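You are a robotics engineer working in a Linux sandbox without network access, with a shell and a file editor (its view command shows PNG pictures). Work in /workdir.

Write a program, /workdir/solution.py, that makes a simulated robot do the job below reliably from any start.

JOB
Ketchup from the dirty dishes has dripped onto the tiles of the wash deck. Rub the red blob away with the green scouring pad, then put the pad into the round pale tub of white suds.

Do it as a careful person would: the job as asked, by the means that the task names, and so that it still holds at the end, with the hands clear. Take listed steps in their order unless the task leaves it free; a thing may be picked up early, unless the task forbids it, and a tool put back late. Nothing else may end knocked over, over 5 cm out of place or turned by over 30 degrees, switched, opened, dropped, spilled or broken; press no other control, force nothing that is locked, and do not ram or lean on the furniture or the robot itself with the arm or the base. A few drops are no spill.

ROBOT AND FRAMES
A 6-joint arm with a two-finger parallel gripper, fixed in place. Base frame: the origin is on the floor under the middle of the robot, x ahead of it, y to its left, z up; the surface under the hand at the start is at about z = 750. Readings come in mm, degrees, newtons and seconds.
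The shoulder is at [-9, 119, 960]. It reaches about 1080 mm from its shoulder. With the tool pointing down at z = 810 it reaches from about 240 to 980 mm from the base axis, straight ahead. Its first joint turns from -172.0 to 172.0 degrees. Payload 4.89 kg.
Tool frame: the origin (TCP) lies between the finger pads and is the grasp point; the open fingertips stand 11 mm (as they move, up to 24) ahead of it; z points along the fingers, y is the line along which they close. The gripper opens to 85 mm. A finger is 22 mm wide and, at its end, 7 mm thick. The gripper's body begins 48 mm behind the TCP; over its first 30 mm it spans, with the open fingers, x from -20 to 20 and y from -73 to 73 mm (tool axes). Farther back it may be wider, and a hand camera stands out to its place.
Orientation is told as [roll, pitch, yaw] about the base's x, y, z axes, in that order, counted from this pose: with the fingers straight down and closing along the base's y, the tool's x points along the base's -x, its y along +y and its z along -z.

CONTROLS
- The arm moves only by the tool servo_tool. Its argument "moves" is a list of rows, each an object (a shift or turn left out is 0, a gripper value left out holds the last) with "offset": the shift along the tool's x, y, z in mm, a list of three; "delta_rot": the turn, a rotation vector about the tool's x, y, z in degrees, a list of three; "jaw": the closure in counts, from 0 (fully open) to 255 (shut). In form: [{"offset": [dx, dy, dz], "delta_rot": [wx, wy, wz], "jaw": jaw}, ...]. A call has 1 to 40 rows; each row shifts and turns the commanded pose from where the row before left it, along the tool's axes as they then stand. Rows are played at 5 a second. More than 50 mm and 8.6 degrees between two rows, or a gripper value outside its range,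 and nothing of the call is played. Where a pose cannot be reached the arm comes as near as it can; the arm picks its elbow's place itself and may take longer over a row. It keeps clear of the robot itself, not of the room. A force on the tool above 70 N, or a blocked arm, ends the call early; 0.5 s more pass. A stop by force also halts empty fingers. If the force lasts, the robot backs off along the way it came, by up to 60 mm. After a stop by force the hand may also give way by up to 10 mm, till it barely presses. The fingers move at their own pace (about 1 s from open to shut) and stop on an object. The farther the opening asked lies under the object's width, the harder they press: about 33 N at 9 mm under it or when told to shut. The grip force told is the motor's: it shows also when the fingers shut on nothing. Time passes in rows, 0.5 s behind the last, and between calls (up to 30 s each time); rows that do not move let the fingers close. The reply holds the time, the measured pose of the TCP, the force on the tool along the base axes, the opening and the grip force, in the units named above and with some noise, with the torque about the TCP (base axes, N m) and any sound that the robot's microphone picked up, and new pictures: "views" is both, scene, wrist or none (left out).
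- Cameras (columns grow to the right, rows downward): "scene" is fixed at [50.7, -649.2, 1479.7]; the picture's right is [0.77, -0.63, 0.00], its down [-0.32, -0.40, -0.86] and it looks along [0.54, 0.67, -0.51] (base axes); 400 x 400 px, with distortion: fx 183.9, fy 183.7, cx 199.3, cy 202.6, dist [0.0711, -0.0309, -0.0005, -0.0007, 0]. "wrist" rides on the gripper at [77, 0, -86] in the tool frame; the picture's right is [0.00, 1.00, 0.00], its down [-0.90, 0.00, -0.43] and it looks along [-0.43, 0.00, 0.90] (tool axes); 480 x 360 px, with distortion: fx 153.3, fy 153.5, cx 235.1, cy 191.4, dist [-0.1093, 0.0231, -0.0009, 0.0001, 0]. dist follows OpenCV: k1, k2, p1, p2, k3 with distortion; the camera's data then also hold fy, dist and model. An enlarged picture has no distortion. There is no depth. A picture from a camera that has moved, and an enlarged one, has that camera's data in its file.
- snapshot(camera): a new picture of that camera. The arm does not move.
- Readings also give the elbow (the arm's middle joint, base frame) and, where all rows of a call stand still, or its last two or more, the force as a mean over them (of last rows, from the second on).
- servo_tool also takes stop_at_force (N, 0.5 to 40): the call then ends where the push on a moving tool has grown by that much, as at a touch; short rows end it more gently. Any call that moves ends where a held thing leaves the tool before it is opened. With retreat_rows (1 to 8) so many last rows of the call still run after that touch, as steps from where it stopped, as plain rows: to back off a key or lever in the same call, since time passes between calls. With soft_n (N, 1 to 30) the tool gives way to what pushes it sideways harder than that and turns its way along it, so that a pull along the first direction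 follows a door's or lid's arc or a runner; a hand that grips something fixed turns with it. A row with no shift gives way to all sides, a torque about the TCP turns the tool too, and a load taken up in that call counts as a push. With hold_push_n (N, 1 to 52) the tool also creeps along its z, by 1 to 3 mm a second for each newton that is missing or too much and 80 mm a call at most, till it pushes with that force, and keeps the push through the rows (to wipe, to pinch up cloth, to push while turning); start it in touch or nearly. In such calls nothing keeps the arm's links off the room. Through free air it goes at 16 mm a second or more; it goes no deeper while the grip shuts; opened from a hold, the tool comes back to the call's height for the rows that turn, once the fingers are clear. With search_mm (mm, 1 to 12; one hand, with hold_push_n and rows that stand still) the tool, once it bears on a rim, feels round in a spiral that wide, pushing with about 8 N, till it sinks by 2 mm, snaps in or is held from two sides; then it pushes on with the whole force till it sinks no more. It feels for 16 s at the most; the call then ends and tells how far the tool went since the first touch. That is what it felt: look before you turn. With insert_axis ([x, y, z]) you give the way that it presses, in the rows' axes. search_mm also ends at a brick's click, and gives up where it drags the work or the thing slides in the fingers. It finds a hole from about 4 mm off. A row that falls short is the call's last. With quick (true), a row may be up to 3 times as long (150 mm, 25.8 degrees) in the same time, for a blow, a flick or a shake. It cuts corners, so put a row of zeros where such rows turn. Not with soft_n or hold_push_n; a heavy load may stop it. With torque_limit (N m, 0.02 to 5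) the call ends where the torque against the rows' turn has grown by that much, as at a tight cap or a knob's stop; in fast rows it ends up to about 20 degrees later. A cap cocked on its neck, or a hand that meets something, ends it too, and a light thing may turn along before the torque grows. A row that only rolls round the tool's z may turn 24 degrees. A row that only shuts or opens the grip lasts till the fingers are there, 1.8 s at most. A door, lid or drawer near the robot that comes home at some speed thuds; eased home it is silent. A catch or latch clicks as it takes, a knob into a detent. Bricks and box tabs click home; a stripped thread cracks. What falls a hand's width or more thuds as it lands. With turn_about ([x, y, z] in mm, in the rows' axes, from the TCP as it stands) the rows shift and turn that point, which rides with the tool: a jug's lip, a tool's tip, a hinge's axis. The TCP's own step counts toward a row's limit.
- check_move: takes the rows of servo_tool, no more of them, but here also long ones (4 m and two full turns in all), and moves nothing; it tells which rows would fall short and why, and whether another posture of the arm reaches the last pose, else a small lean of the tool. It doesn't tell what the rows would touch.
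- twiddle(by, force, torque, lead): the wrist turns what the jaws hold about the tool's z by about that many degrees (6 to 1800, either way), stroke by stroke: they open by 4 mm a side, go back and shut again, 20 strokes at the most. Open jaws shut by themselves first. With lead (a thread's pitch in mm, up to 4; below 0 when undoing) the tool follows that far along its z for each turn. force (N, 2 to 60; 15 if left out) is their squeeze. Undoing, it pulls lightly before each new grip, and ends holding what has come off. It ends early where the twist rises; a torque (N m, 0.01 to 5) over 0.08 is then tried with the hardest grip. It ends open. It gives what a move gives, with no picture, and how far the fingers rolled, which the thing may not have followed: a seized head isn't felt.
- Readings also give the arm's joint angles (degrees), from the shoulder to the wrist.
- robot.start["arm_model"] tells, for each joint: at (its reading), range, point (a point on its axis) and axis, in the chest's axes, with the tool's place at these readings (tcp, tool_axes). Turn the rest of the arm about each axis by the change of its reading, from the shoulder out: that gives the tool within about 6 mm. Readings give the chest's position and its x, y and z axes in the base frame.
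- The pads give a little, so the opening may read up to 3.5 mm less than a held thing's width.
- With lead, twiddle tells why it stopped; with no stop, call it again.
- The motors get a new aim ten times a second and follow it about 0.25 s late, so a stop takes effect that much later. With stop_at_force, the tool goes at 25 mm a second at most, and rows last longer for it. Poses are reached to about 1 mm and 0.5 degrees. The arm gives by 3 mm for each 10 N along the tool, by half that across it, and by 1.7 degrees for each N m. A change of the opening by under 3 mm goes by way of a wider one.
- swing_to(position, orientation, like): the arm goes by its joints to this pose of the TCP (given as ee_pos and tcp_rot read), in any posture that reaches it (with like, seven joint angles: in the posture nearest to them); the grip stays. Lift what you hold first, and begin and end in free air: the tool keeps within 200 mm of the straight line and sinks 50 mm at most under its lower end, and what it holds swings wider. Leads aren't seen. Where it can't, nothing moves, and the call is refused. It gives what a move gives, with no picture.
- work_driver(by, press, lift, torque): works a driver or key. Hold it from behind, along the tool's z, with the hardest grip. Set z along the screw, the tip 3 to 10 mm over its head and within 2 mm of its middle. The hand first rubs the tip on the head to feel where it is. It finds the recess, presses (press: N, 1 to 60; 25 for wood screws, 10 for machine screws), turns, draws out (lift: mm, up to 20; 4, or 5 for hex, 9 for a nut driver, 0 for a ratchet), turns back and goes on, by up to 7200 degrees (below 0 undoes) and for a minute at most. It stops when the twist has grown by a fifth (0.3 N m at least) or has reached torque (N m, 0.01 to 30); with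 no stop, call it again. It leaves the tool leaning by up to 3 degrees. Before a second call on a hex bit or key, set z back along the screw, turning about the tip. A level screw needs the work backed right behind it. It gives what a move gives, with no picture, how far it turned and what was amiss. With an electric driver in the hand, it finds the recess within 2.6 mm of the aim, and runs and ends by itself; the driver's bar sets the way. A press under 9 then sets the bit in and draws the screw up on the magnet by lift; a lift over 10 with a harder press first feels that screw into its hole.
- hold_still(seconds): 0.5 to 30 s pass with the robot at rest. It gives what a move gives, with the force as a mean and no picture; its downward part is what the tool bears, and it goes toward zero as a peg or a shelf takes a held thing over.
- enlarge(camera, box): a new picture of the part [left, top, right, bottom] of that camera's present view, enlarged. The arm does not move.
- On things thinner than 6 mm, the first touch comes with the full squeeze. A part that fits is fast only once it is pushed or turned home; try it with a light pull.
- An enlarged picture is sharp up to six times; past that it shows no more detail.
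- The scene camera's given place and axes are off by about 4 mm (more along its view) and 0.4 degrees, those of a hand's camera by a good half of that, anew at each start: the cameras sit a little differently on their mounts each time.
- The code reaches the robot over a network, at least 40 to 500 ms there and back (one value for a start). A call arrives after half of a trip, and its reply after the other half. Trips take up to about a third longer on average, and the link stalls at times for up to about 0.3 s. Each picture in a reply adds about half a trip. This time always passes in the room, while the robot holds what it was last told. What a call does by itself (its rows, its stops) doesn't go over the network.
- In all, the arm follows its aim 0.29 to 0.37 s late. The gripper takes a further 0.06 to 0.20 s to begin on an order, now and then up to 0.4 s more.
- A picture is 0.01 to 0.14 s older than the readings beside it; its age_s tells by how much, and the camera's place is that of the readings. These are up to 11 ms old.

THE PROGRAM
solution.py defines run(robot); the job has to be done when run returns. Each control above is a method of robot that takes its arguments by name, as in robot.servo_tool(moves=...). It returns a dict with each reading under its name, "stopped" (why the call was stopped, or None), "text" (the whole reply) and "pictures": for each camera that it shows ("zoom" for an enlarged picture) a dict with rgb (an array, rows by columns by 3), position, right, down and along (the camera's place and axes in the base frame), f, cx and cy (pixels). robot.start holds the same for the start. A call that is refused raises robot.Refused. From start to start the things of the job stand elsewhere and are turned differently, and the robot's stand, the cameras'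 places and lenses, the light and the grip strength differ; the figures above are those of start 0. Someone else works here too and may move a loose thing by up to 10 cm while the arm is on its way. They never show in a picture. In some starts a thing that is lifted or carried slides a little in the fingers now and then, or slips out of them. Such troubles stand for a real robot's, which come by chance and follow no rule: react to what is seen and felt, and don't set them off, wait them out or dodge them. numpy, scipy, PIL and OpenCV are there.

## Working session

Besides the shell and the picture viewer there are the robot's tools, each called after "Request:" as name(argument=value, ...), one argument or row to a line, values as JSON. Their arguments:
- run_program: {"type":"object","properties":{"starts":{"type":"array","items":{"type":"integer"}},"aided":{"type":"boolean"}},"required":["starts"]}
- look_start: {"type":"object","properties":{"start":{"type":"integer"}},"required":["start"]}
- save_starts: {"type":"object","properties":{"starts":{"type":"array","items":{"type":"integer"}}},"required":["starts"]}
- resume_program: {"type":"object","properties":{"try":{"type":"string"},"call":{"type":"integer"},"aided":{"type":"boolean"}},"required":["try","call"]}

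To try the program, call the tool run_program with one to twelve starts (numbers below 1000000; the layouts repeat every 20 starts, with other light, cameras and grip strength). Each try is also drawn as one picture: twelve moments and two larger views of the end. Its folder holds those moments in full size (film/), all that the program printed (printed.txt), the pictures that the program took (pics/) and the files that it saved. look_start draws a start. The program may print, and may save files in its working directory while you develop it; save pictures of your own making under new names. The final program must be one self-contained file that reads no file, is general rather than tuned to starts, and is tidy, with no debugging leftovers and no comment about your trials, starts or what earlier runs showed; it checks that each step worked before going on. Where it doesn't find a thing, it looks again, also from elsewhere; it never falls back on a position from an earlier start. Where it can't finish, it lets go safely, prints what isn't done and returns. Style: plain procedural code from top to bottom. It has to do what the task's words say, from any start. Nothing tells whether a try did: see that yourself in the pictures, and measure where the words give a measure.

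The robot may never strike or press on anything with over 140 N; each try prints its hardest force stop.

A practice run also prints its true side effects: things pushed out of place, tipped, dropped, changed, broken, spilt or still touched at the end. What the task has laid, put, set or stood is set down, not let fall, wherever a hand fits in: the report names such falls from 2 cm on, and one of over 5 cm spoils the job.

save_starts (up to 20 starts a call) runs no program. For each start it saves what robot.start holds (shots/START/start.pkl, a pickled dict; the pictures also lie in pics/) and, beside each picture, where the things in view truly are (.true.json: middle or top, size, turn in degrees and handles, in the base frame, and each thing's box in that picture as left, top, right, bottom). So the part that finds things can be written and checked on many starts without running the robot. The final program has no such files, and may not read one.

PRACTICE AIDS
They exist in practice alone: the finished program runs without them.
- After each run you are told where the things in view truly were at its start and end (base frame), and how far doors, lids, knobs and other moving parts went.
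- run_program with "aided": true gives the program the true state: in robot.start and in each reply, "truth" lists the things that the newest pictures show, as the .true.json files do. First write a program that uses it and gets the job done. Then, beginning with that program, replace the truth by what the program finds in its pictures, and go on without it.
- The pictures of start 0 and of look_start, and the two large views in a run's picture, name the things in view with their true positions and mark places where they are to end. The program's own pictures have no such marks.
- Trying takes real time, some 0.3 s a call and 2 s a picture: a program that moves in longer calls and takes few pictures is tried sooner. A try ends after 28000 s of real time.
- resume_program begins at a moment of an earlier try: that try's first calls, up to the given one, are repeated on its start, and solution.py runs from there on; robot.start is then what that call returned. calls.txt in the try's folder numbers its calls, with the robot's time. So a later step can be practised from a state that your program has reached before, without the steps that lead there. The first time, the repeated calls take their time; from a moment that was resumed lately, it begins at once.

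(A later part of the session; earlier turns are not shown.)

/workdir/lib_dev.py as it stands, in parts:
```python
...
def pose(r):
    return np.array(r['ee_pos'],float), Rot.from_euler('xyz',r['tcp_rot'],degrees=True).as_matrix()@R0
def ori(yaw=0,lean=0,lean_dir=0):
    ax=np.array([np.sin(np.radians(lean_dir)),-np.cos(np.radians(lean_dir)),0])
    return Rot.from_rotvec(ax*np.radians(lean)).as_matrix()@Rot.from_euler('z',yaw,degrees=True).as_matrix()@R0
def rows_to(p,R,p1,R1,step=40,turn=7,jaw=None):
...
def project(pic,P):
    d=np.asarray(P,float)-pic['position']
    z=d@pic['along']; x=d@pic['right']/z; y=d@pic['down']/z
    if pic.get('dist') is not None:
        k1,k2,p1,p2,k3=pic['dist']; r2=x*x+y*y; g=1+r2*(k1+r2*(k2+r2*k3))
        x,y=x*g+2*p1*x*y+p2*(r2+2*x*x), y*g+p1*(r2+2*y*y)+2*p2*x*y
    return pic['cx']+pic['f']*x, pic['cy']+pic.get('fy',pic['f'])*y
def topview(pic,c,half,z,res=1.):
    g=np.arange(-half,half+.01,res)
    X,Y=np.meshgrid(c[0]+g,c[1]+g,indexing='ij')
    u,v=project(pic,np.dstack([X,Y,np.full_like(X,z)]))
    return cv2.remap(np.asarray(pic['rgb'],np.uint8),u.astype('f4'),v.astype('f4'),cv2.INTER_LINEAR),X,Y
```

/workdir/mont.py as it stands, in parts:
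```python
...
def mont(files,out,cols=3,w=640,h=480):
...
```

View /workdir/v/m.png

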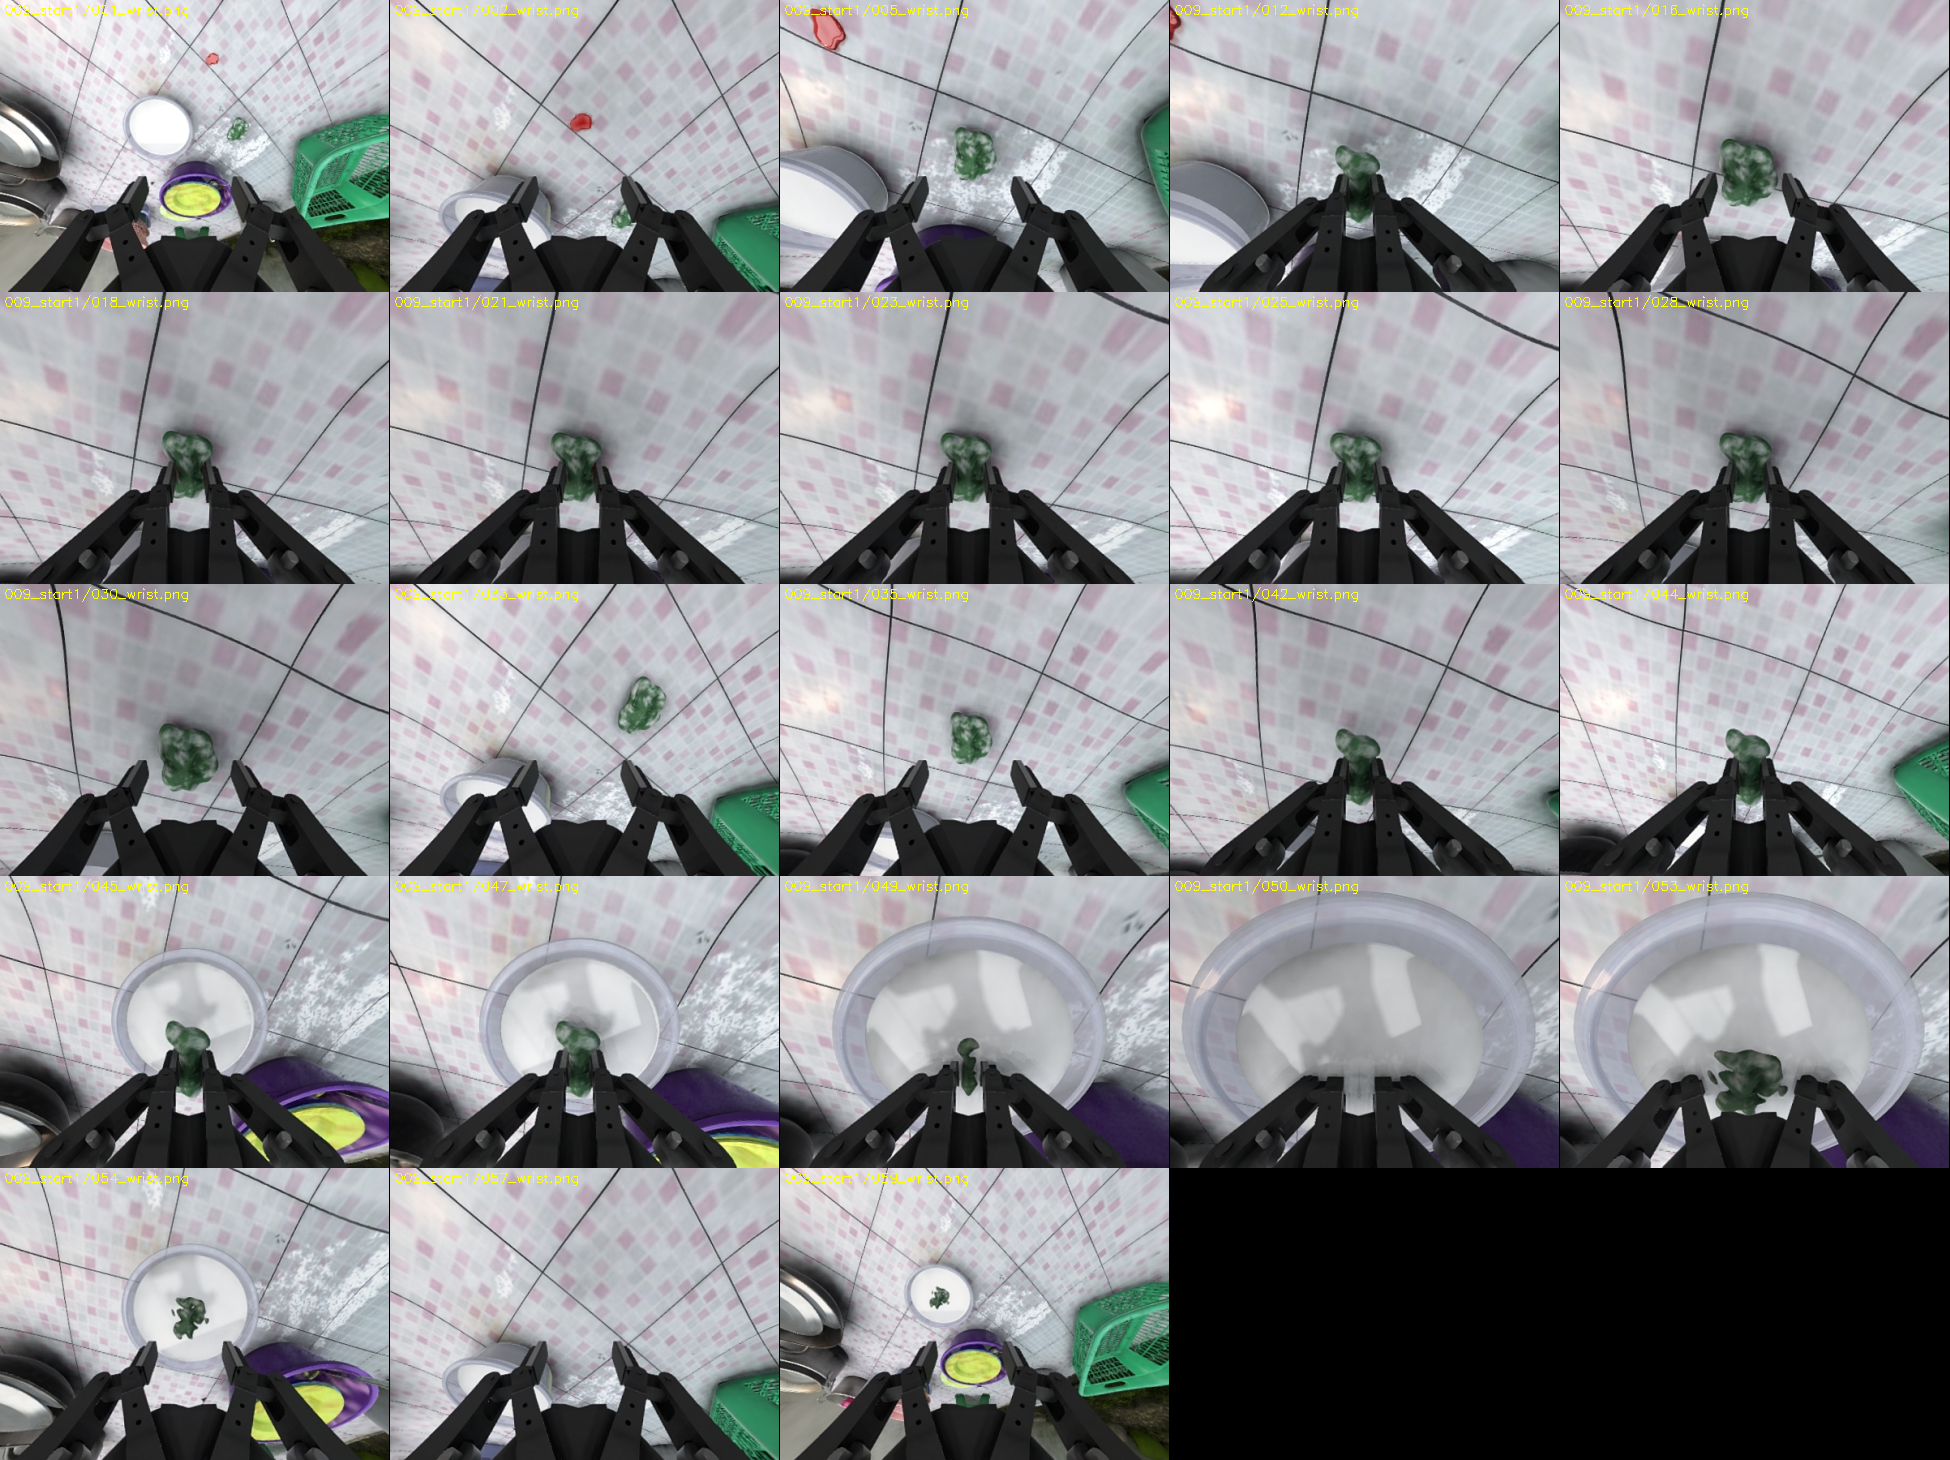

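```bash
cd /workdir; cat lib_dev.py > solution.py; cat >> solution.py <<'EOF'
def run(robot):
    r=robot.start
    T={t['name']:t for t in r['truth']}
    cp,cR=pose(r); log=[]
    def go(tag,p1,R1,jaw=None):
        nonlocal r,cp,cR
        p1=np.array(p1,float); rows=rows_to(cp,cR,p1,R1,45,8,jaw); cp,cR=p1,R1
        r=robot.servo_tool(moves=rows+[{}]*2,views='wrist')
        if r['stopped']: cp,cR=pose(r); print(tag,r['stopped'])
        for t in r.get('truth') or []: T[t['name']]=t
        log.append((tag,r,dict(T)))
    go('survey',[820,40,1080],ori(0,10,0))
    im,X,Y=topview(r['pictures']['wrist'],[720,100],160,750)
    im=im.astype(float); m=im[...,0]>1.2*np.maximum(im[...,1],im[...,2])+10
    b=np.array([np.median(X[m]),np.median(Y[m]),0])
    go('blob',b+[40,0,860],ori())
    u,v=project(r['pictures']['wrist'],b+[0,0,750])
    log.append(('blobzoom',robot.enlarge(camera='wrist',box=[int(u-80),int(v-60),int(u+80),int(v+60)]),dict(T)))
    c=np.array(T['scouring pad']['centre'])
    go('padfar',[c[0]-40,c[1]-10,900],ori())
    c=np.array(T['scouring pad']['centre'])
    go('pad',[c[0]-20,c[1],830],ori(-20))
    for lean in (0,4,8,12):
        t=robot.check_move(moves=rows_to(cp,cR,np.array([c[0]-3,c[1],770.]),ori(-22,lean,-22),1000,360))
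        print(lean,c,t['text'][:100],[k for k in t])
        if 'every' in t['text']: break
    t=np.array(T['soap tub']['centre'])
    go('up',[cp[0]-30,cp[1],885],ori(-20),205)
    go('tub',[t[0],t[1],885],ori(-20),205)
    print(c,T['scouring pad']['centre'],t,T['soap tub']['centre'],b)
    pickle.dump(log,open('log.pkl','wb'))
EOF
```

```text
(no output)
```

Request:
run_program(
  starts=[3,4,5,6,7,8,9,10,11,12],
  aided=true,
)

```text
start 3: the program ran to its end; ended at 16 s after 8 calls; force stops 0; side effects: none; picture: runs/010_start3/film.png
truly, at the start (base frame, mm): scouring pad middle [905.0, 205.0, 761.0]; soap tub middle [799.0, -122.0, 787.0], turned 174.0 degrees
truly, at the end (base frame, mm): scouring pad middle [905.0, 205.0, 761.0]; soap tub middle [799.0, -122.0, 787.0], turned 174.0 degrees; deep plate middle [1169.0, 48.0, 848.0], turned -79.0 degrees; deep plate middle [1169.0, 48.0, 844.0], turned -90.0 degrees; mixing bowl middle [1169.0, 48.0, 803.0], turned -90.0 degrees; wash basin middle [1160.0, 63.0, 805.0], turned -90.0 degrees; ladle middle [1074.0, 140.0, 854.0], turned -84.0 degrees; domed lid middle [893.0, -541.0, 803.0], turned -90.0 degrees
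0 [905. 205. 761.] every row is in reach ['stopped', 'text', 'every row is in reach', 'truth', 'pictures']
[905. 205. 761.] [905.0, 205.0, 761.0] [ 799. -122.  787.] [799.0, -122.0, 787.0] [703.  97.   0.]

start 4: the program ran to its end; ended at 19 s after 8 calls; force stops 0; side effects: none; picture: runs/010_start4/film.png
truly, at the start (base frame, mm): scouring pad middle [905.0, 155.0, 761.0]; soap tub middle [793.0, -169.0, 787.0], turned -119.0 degrees
truly, at the end (base frame, mm): scouring pad middle [905.0, 155.0, 761.0]; soap tub middle [793.0, -169.0, 787.0], turned -119.0 degrees; deep plate middle [1169.0, -2.0, 848.0], turned -79.0 degrees; deep plate middle [1169.0, -2.0, 844.0], turned -90.0 degrees; mixing bowl middle [1169.0, -2.0, 803.0], turned -90.0 degrees; wash basin middle [1160.0, 13.0, 805.0], turned -90.0 degrees; ladle middle [1074.0, 90.0, 854.0], turned -84.0 degrees; domed lid middle [893.0, -591.0, 803.0], turned -90.0 degrees
0 [905. 155. 761.] every row is in reach ['stopped', 'text', 'every row is in reach', 'truth', 'pictures']
[905. 155. 761.] [905.0, 155.0, 761.0] [ 793. -169.  787.] [793.0, -169.0, 787.0] [700.  49.   0.]

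start 5: the program ran to its end; ended at 14 s after 8 calls; force stops 0; side effects: none; picture: runs/010_start5/film.png
truly, at the start (base frame, mm): scouring pad middle [905.0, 205.0, 761.0]; soap tub middle [813.0, -148.0, 787.0], turned -152.0 degrees
truly, at the end (base frame, mm): scouring pad middle [905.0, 205.0, 761.0]; soap tub middle [813.0, -148.0, 787.0], turned -152.0 degrees; domed lid middle [893.0, -541.0, 803.0], turned -90.0 degrees; deep plate middle [1169.0, 48.0, 848.0], turned -79.0 degrees; deep plate middle [1169.0, 48.0, 844.0], turned -90.0 degrees; mixing bowl middle [1169.0, 48.0, 803.0], turned -90.0 degrees; wash basin middle [1160.0, 63.0, 805.0], turned -90.0 degrees; ladle middle [1074.0, 140.0, 854.0], turned -84.0 degrees; wok middle [893.0, -580.0, 810.0], turned -33.0 degrees
0 [905. 205. 761.] every row is in reach ['stopped', 'text', 'every row is in reach', 'truth', 'pictures']
[905. 205. 761.] [905.0, 205.0, 761.0] [ 813. -148.  787.] [813.0, -148.0, 787.0] [702.  99.   0.]

start 6: the program ran to its end; ended at 15 s after 8 calls; force stops 0; side effects: none; picture: runs/010_start6/film.png
truly, at the start (base frame, mm): scouring pad middle [955.0, 255.0, 761.0]; soap tub middle [780.0, -58.0, 787.0], turned -102.0 degrees
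truly, at the end (base frame, mm): scouring pad middle [955.0, 255.0, 761.0]; soap tub middle [780.0, -58.0, 787.0], turned -102.0 degrees
0 [955. 255. 761.] every row is in reach ['stopped', 'text', 'every row is in reach', 'truth', 'pictures']
[955. 255. 761.] [955.0, 255.0, 761.0] [780. -58. 787.] [780.0, -58.0, 787.0] [752. 150.   0.]

start 7: the program ran to its end; ended at 16 s after 8 calls; force stops 0; side effects: none; picture: runs/010_start7/film.png
truly, at the start (base frame, mm): scouring pad middle [905.0, 255.0, 761.0]; soap tub middle [861.0, -104.0, 787.0], turned 22.0 degrees
truly, at the end (base frame, mm): scouring pad middle [905.0, 255.0, 761.0]; soap tub middle [861.0, -104.0, 787.0], turned 22.0 degrees; deep plate middle [1169.0, 98.0, 848.0], turned -79.0 degrees; deep plate middle [1169.0, 98.0, 844.0], turned -90.0 degrees; mixing bowl middle [1169.0, 98.0, 803.0], turned -90.0 degrees; wash basin middle [1160.0, 113.0, 805.0], turned -90.0 degrees; domed lid middle [893.0, -491.0, 803.0], turned -90.0 degrees; ladle middle [1074.0, 190.0, 854.0], turned -84.0 degrees; wok middle [893.0, -530.0, 810.0], turned -33.0 degrees
0 [905. 255. 761.] every row is in reach ['stopped', 'text', 'every row is in reach', 'truth', 'pictures']
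[905. 255. 761.] [905.0, 255.0, 761.0] [ 861. -104.  787.] [861.0, -104.0, 787.0] [699. 149.   0.]

start 8: the program ran to its end; ended at 17 s after 8 calls; force stops 0; side effects: none; picture: runs/010_start8/film.png
truly, at the start (base frame, mm): scouring pad middle [905.0, 155.0, 761.0]; soap tub middle [748.0, -142.0, 787.0], turned 89.0 degrees
truly, at the end (base frame, mm): scouring pad middle [905.0, 155.0, 761.0]; soap tub middle [748.0, -142.0, 787.0], turned 89.0 degrees; deep plate middle [1169.0, -2.0, 848.0], turned -79.0 degrees; deep plate middle [1169.0, -2.0, 844.0], turned -90.0 degrees
0 [905. 155. 761.] every row is in reach ['stopped', 'text', 'every row is in reach', 'truth', 'pictures']
[905. 155. 761.] [905.0, 155.0, 761.0] [ 748. -142.  787.] [748.0, -142.0, 787.0] [703.  49.   0.]

start 9: the program ran to its end; ended at 18 s after 8 calls; force stops 0; side effects: none; picture: runs/010_start9/film.png
truly, at the start (base frame, mm): scouring pad middle [955.0, 205.0, 761.0]; soap tub middle [912.0, -57.0, 787.0], turned -2.0 degrees
truly, at the end (base frame, mm): scouring pad middle [955.0, 205.0, 761.0]; soap tub middle [912.0, -57.0, 787.0], turned -2.0 degrees; deep plate middle [1219.0, 48.0, 848.0], turned -79.0 degrees; deep plate middle [1219.0, 48.0, 844.0], turned -90.0 degrees; wash basin middle [1210.0, 63.0, 805.0], turned -90.0 degrees; mixing bowl middle [1219.0, 48.0, 803.0], turned -90.0 degrees; ladle middle [1124.0, 140.0, 854.0], turned -84.0 degrees
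0 [955. 205. 761.] every row is in reach ['stopped', 'text', 'every row is in reach', 'truth', 'pictures']
[955. 205. 761.] [955.0, 205.0, 761.0] [912. -57. 787.] [912.0, -57.0, 787.0] [751.  98.   0.]

start 10: the program ran to its end; ended at 13 s after 8 calls; force stops 0; side effects: none; picture: runs/010_start10/film.png
truly, at the start (base frame, mm): scouring pad middle [955.0, 255.0, 761.0]; soap tub middle [854.0, -52.0, 787.0], turned 107.0 degrees
truly, at the end (base frame, mm): scouring pad middle [955.0, 255.0, 761.0]; soap tub middle [854.0, -52.0, 787.0], turned 107.0 degrees; deep plate middle [1219.0, 98.0, 848.0], turned -79.0 degrees; deep plate middle [1219.0, 98.0, 844.0], turned -90.0 degrees; mixing bowl middle [1219.0, 98.0, 803.0], turned -90.0 degrees; wash basin middle [1210.0, 113.0, 805.0], turned -90.0 degrees; ladle middle [1124.0, 190.0, 854.0], turned -84.0 degrees
0 [955. 255. 761.] every row is in reach ['stopped', 'text', 'every row is in reach', 'truth', 'pictures']
[955. 255. 761.] [955.0, 255.0, 761.0] [854. -52. 787.] [854.0, -52.0, 787.0] [750. 148.   0.]

start 11: the program ran to its end; ended at 17 s after 8 calls; force stops 0; side effects: none; picture: runs/010_start11/film.png
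truly, at the start (base frame, mm): scouring pad middle [955.0, 205.0, 761.0]; soap tub middle [913.0, -44.0, 787.0], turned 87.0 degrees
truly, at the end (base frame, mm): scouring pad middle [955.0, 205.0, 761.0]; soap tub middle [913.0, -44.0, 787.0], turned 87.0 degrees; deep plate middle [1219.0, 48.0, 848.0], turned -79.0 degrees; deep plate middle [1219.0, 48.0, 844.0], turned -90.0 degrees; ladle middle [1124.0, 140.0, 854.0], turned -84.0 degrees; wash basin middle [1210.0, 63.0, 805.0], turned -90.0 degrees; mixing bowl middle [1219.0, 48.0, 803.0], turned -90.0 degrees
0 [955. 205. 761.] every row is in reach ['stopped', 'text', 'every row is in reach', 'truth', 'pictures']
[955. 205. 761.] [955.0, 205.0, 761.0] [913. -44. 787.] [913.0, -44.0, 787.0] [747.  95.   0.]

start 12: the program ran to its end; ended at 16 s after 8 calls; force stops 0; side effects: none; picture: runs/010_start12/film.png
truly, at the start (base frame, mm): scouring pad middle [905.0, 155.0, 761.0]; soap tub middle [746.0, -152.0, 787.0], turned 169.0 degrees
truly, at the end (base frame, mm): scouring pad middle [905.0, 155.0, 761.0]; soap tub middle [746.0, -152.0, 787.0], turned 169.0 degrees
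0 [905. 155. 761.] every row is in reach ['stopped', 'text', 'every row is in reach', 'truth', 'pictures']
[905. 155. 761.] [905.0, 155.0, 761.0] [ 746. -152.  787.] [746.0, -152.0, 787.0] [700.  53.   0.]
```

Request:
run_program(
  starts=[13,14,15,16,17,18,19,20,21,22],
  aided=true,
)

```text
start 13: the program ran to its end; ended at 14 s after 8 calls; force stops 0; side effects: none; picture: runs/011_start13/film.png
truly, at the start (base frame, mm): scouring pad middle [955.0, 255.0, 761.0]; soap tub middle [905.0, -82.0, 787.0], turned -72.0 degrees
truly, at the end (base frame, mm): scouring pad middle [955.0, 255.0, 761.0]; soap tub middle [905.0, -82.0, 787.0], turned -72.0 degrees; deep plate middle [1219.0, 98.0, 848.0], turned -79.0 degrees; deep plate middle [1219.0, 98.0, 844.0], turned -90.0 degrees; mixing bowl middle [1219.0, 98.0, 803.0], turned -90.0 degrees; wash basin middle [1210.0, 113.0, 805.0], turned -90.0 degrees; ladle middle [1124.0, 190.0, 854.0], turned -84.0 degrees; domed lid middle [943.0, -491.0, 803.0], turned -90.0 degrees
0 [955. 255. 761.] every row is in reach ['stopped', 'text', 'every row is in reach', 'truth', 'pictures']
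[955. 255. 761.] [955.0, 255.0, 761.0] [905. -82. 787.] [905.0, -82.0, 787.0] [748. 151.   0.]

start 14: the program ran to its end; ended at 17 s after 8 calls; force stops 0; side effects: none; picture: runs/011_start14/film.png
truly, at the start (base frame, mm): scouring pad middle [905.0, 155.0, 761.0]; soap tub middle [732.0, -175.0, 787.0], turned -113.0 degrees
truly, at the end (base frame, mm): scouring pad middle [905.0, 155.0, 761.0]; soap tub middle [732.0, -175.0, 787.0], turned -113.0 degrees
0 [905. 155. 761.] every row is in reach ['stopped', 'text', 'every row is in reach', 'truth', 'pictures']
[905. 155. 761.] [905.0, 155.0, 761.0] [ 732. -175.  787.] [732.0, -175.0, 787.0] [702.  50.   0.]

start 15: the program ran to its end; ended at 14 s after 8 calls; force stops 0; side effects: none; picture: runs/011_start15/film.png
truly, at the start (base frame, mm): scouring pad middle [905.0, 205.0, 761.0]; soap tub middle [748.0, -177.0, 787.0], turned -94.0 degrees
truly, at the end (base frame, mm): scouring pad middle [905.0, 205.0, 761.0]; soap tub middle [748.0, -177.0, 787.0], turned -94.0 degrees; domed lid middle [893.0, -541.0, 803.0], turned -90.0 degrees; wok middle [893.0, -580.0, 810.0], turned -33.0 degrees
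0 [905. 205. 761.] every row is in reach ['stopped', 'text', 'every row is in reach', 'truth', 'pictures']
[905. 205. 761.] [905.0, 205.0, 761.0] [ 748. -177.  787.] [748.0, -177.0, 787.0] [701.  97.   0.]

start 16: the program ran to its end; ended at 15 s after 8 calls; force stops 0; side effects: none; picture: runs/011_start16/film.png
truly, at the start (base frame, mm): scouring pad middle [905.0, 255.0, 761.0]; soap tub middle [852.0, -85.0, 787.0], turned 26.0 degrees
truly, at the end (base frame, mm): scouring pad middle [905.0, 255.0, 761.0]; soap tub middle [852.0, -85.0, 787.0], turned 26.0 degrees; deep plate middle [1169.0, 98.0, 848.0], turned -79.0 degrees; deep plate middle [1169.0, 98.0, 844.0], turned -90.0 degrees; mixing bowl middle [1169.0, 98.0, 803.0], turned -90.0 degrees; wash basin middle [1160.0, 113.0, 805.0], turned -90.0 degrees; ladle middle [1074.0, 190.0, 854.0], turned -84.0 degrees; domed lid middle [893.0, -491.0, 803.0], turned -90.0 degrees
0 [905. 255. 761.] every row is in reach ['stopped', 'text', 'every row is in reach', 'truth', 'pictures']
[905. 255. 761.] [905.0, 255.0, 761.0] [852. -85. 787.] [852.0, -85.0, 787.0] [703. 148.   0.]

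start 17: the program ran to its end; ended at 16 s after 8 calls; force stops 0; side effects: none; picture: runs/011_start17/film.png
truly, at the start (base frame, mm): scouring pad middle [905.0, 205.0, 761.0]; soap tub middle [872.0, -163.0, 787.0], turned 107.0 degrees
truly, at the end (base frame, mm): scouring pad middle [905.0, 205.0, 761.0]; soap tub middle [872.0, -163.0, 787.0], turned 107.0 degrees; deep plate middle [1169.0, 48.0, 848.0], turned -79.0 degrees; deep plate middle [1169.0, 48.0, 844.0], turned -90.0 degrees; mixing bowl middle [1169.0, 48.0, 803.0], turned -90.0 degrees; wash basin middle [1160.0, 63.0, 805.0], turned -90.0 degrees; domed lid middle [893.0, -541.0, 803.0], turned -90.0 degrees; ladle middle [1074.0, 140.0, 854.0], turned -84.0 degrees; wok middle [893.0, -580.0, 810.0], turned -33.0 degrees; pot lid middle [892.0, -610.0, 850.0], turned -88.0 degrees
0 [905. 205. 761.] every row is in reach ['stopped', 'text', 'every row is in reach', 'truth', 'pictures']
[905. 205. 761.] [905.0, 205.0, 761.0] [ 872. -163.  787.] [872.0, -163.0, 787.0] [701.  97.   0.]

start 18: the program ran to its end; ended at 18 s after 8 calls; force stops 0; side effects: none; picture: runs/011_start18/film.png
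truly, at the start (base frame, mm): scouring pad middle [905.0, 205.0, 761.0]; soap tub middle [852.0, -116.0, 787.0], turned -93.0 degrees
truly, at the end (base frame, mm): scouring pad middle [905.0, 205.0, 761.0]; soap tub middle [852.0, -116.0, 787.0], turned -93.0 degrees; deep plate middle [1169.0, 48.0, 848.0], turned -79.0 degrees; deep plate middle [1169.0, 48.0, 844.0], turned -90.0 degrees; mixing bowl middle [1169.0, 48.0, 803.0], turned -90.0 degrees; wash basin middle [1160.0, 63.0, 805.0], turned -90.0 degrees; ladle middle [1074.0, 140.0, 854.0], turned -84.0 degrees; domed lid middle [893.0, -541.0, 803.0], turned -90.0 degrees
0 [905. 205. 761.] every row is in reach ['stopped', 'text', 'every row is in reach', 'truth', 'pictures']
[905. 205. 761.] [905.0, 205.0, 761.0] [ 852. -116.  787.] [852.0, -116.0, 787.0] [698.  98.   0.]

start 19: the program ran to its end; ended at 14 s after 8 calls; force stops 0; side effects: none; picture: runs/011_start19/film.png
truly, at the start (base frame, mm): scouring pad middle [905.0, 155.0, 761.0]; soap tub middle [865.0, -212.0, 787.0], turned -172.0 degrees
truly, at the end (base frame, mm): scouring pad middle [905.0, 155.0, 761.0]; soap tub middle [865.0, -212.0, 787.0], turned -172.0 degrees; deep plate middle [1169.0, -2.0, 848.0], turned -79.0 degrees; deep plate middle [1169.0, -2.0, 844.0], turned -90.0 degrees; mixing bowl middle [1169.0, -2.0, 803.0], turned -90.0 degrees; wash basin middle [1160.0, 13.0, 805.0], turned -90.0 degrees; domed lid middle [893.0, -591.0, 803.0], turned -90.0 degrees; ladle middle [1074.0, 90.0, 854.0], turned -84.0 degrees; wok middle [893.0, -630.0, 810.0], turned -33.0 degrees
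0 [905. 155. 761.] every row is in reach ['stopped', 'text', 'every row is in reach', 'truth', 'pictures']
[905. 155. 761.] [905.0, 155.0, 761.0] [ 865. -212.  787.] [865.0, -212.0, 787.0] [700.  48.   0.]

start 20: the program ran to its end; ended at 15 s after 8 calls; force stops 0; side effects: none; picture: runs/011_start20/film.png
truly, at the start (base frame, mm): scouring pad middle [905.0, 155.0, 761.0]; soap tub middle [784.0, -229.0, 787.0], turned -2.0 degrees
truly, at the end (base frame, mm): scouring pad middle [905.0, 155.0, 761.0]; soap tub middle [784.0, -229.0, 787.0], turned -2.0 degrees; domed lid middle [893.0, -591.0, 803.0], turned -90.0 degrees; wok middle [893.0, -630.0, 810.0], turned -33.0 degrees; pot lid middle [892.0, -660.0, 850.0], turned -88.0 degrees; deep plate middle [1169.0, -2.0, 848.0], turned -79.0 degrees; deep plate middle [1169.0, -2.0, 844.0], turned -90.0 degrees
0 [905. 155. 761.] every row is in reach ['stopped', 'text', 'every row is in reach', 'truth', 'pictures']
[905. 155. 761.] [905.0, 155.0, 761.0] [ 784. -229.  787.] [784.0, -229.0, 787.0] [695.  50.   0.]

start 21: the program ran to its end; ended at 14 s after 8 calls; force stops 0; side effects: none; picture: runs/011_start21/film.png
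truly, at the start (base frame, mm): scouring pad middle [905.0, 205.0, 761.0]; soap tub middle [884.0, -54.0, 787.0], turned -96.0 degrees
truly, at the end (base frame, mm): scouring pad middle [905.0, 205.0, 761.0]; soap tub middle [884.0, -54.0, 787.0], turned -96.0 degrees; deep plate middle [1169.0, 48.0, 848.0], turned -79.0 degrees; deep plate middle [1169.0, 48.0, 844.0], turned -90.0 degrees; mixing bowl middle [1169.0, 48.0, 803.0], turned -90.0 degrees; wash basin middle [1160.0, 63.0, 805.0], turned -90.0 degrees; ladle middle [1074.0, 140.0, 854.0], turned -84.0 degrees
0 [905. 205. 761.] every row is in reach ['stopped', 'text', 'every row is in reach', 'truth', 'pictures']
[905. 205. 761.] [905.0, 205.0, 761.0] [884. -54. 787.] [884.0, -54.0, 787.0] [703. 101.   0.]

start 22: the program ran to its end; ended at 15 s after 8 calls; force stops 0; side effects: none; picture: runs/011_start22/film.png
truly, at the start (base frame, mm): scouring pad middle [905.0, 205.0, 761.0]; soap tub middle [818.0, -130.0, 787.0], turned 16.0 degrees
truly, at the end (base frame, mm): scouring pad middle [905.0, 205.0, 761.0]; soap tub middle [818.0, -130.0, 787.0], turned 16.0 degrees; deep plate middle [1169.0, 48.0, 848.0], turned -79.0 degrees; deep plate middle [1169.0, 48.0, 844.0], turned -90.0 degrees; mixing bowl middle [1169.0, 48.0, 803.0], turned -90.0 degrees; wash basin middle [1160.0, 63.0, 805.0], turned -90.0 degrees; ladle middle [1074.0, 140.0, 854.0], turned -84.0 degrees; domed lid middle [893.0, -541.0, 803.0], turned -90.0 degrees
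0 [905. 205. 761.] every row is in reach ['stopped', 'text', 'every row is in reach', 'truth', 'pictures']
[905. 205. 761.] [905.0, 205.0, 761.0] [ 818. -130.  787.] [818.0, -130.0, 787.0] [696. 100.   0.]
```

```bash
cd /workdir; cat > data.py <<'EOF'
import pickle,glob,re,numpy as np
D={}
for f in glob.glob('runs/01[01]_start*/log.pkl'):
    k=int(re.search(r'start(\d+)',f).group(1))
    D[k]={tag:(list(r['pictures'].values())[0],T,r) for tag,r,T in pickle.load(open(f,'rb'))}
D=dict(sorted(D.items()))
EOF
python3 -c "
from data import *; from lib_dev import *; from mont import mont
mont([topview(d['survey'][0],[820,40],450,750,2)[0][...,::-1] for d in D.values()],'v/m.png',5,390,390)
ims=[]
for d in D.values():
    c=d['pad'][1]['scouring pad']['centre']
    for t in ('padfar','pad'): ims.append(topview(d[t][0],c,70,762,.5)[0][...,::-1])
mont(ims,'v/m2.png',8,220,220)
"
```

```text
(no output)
```

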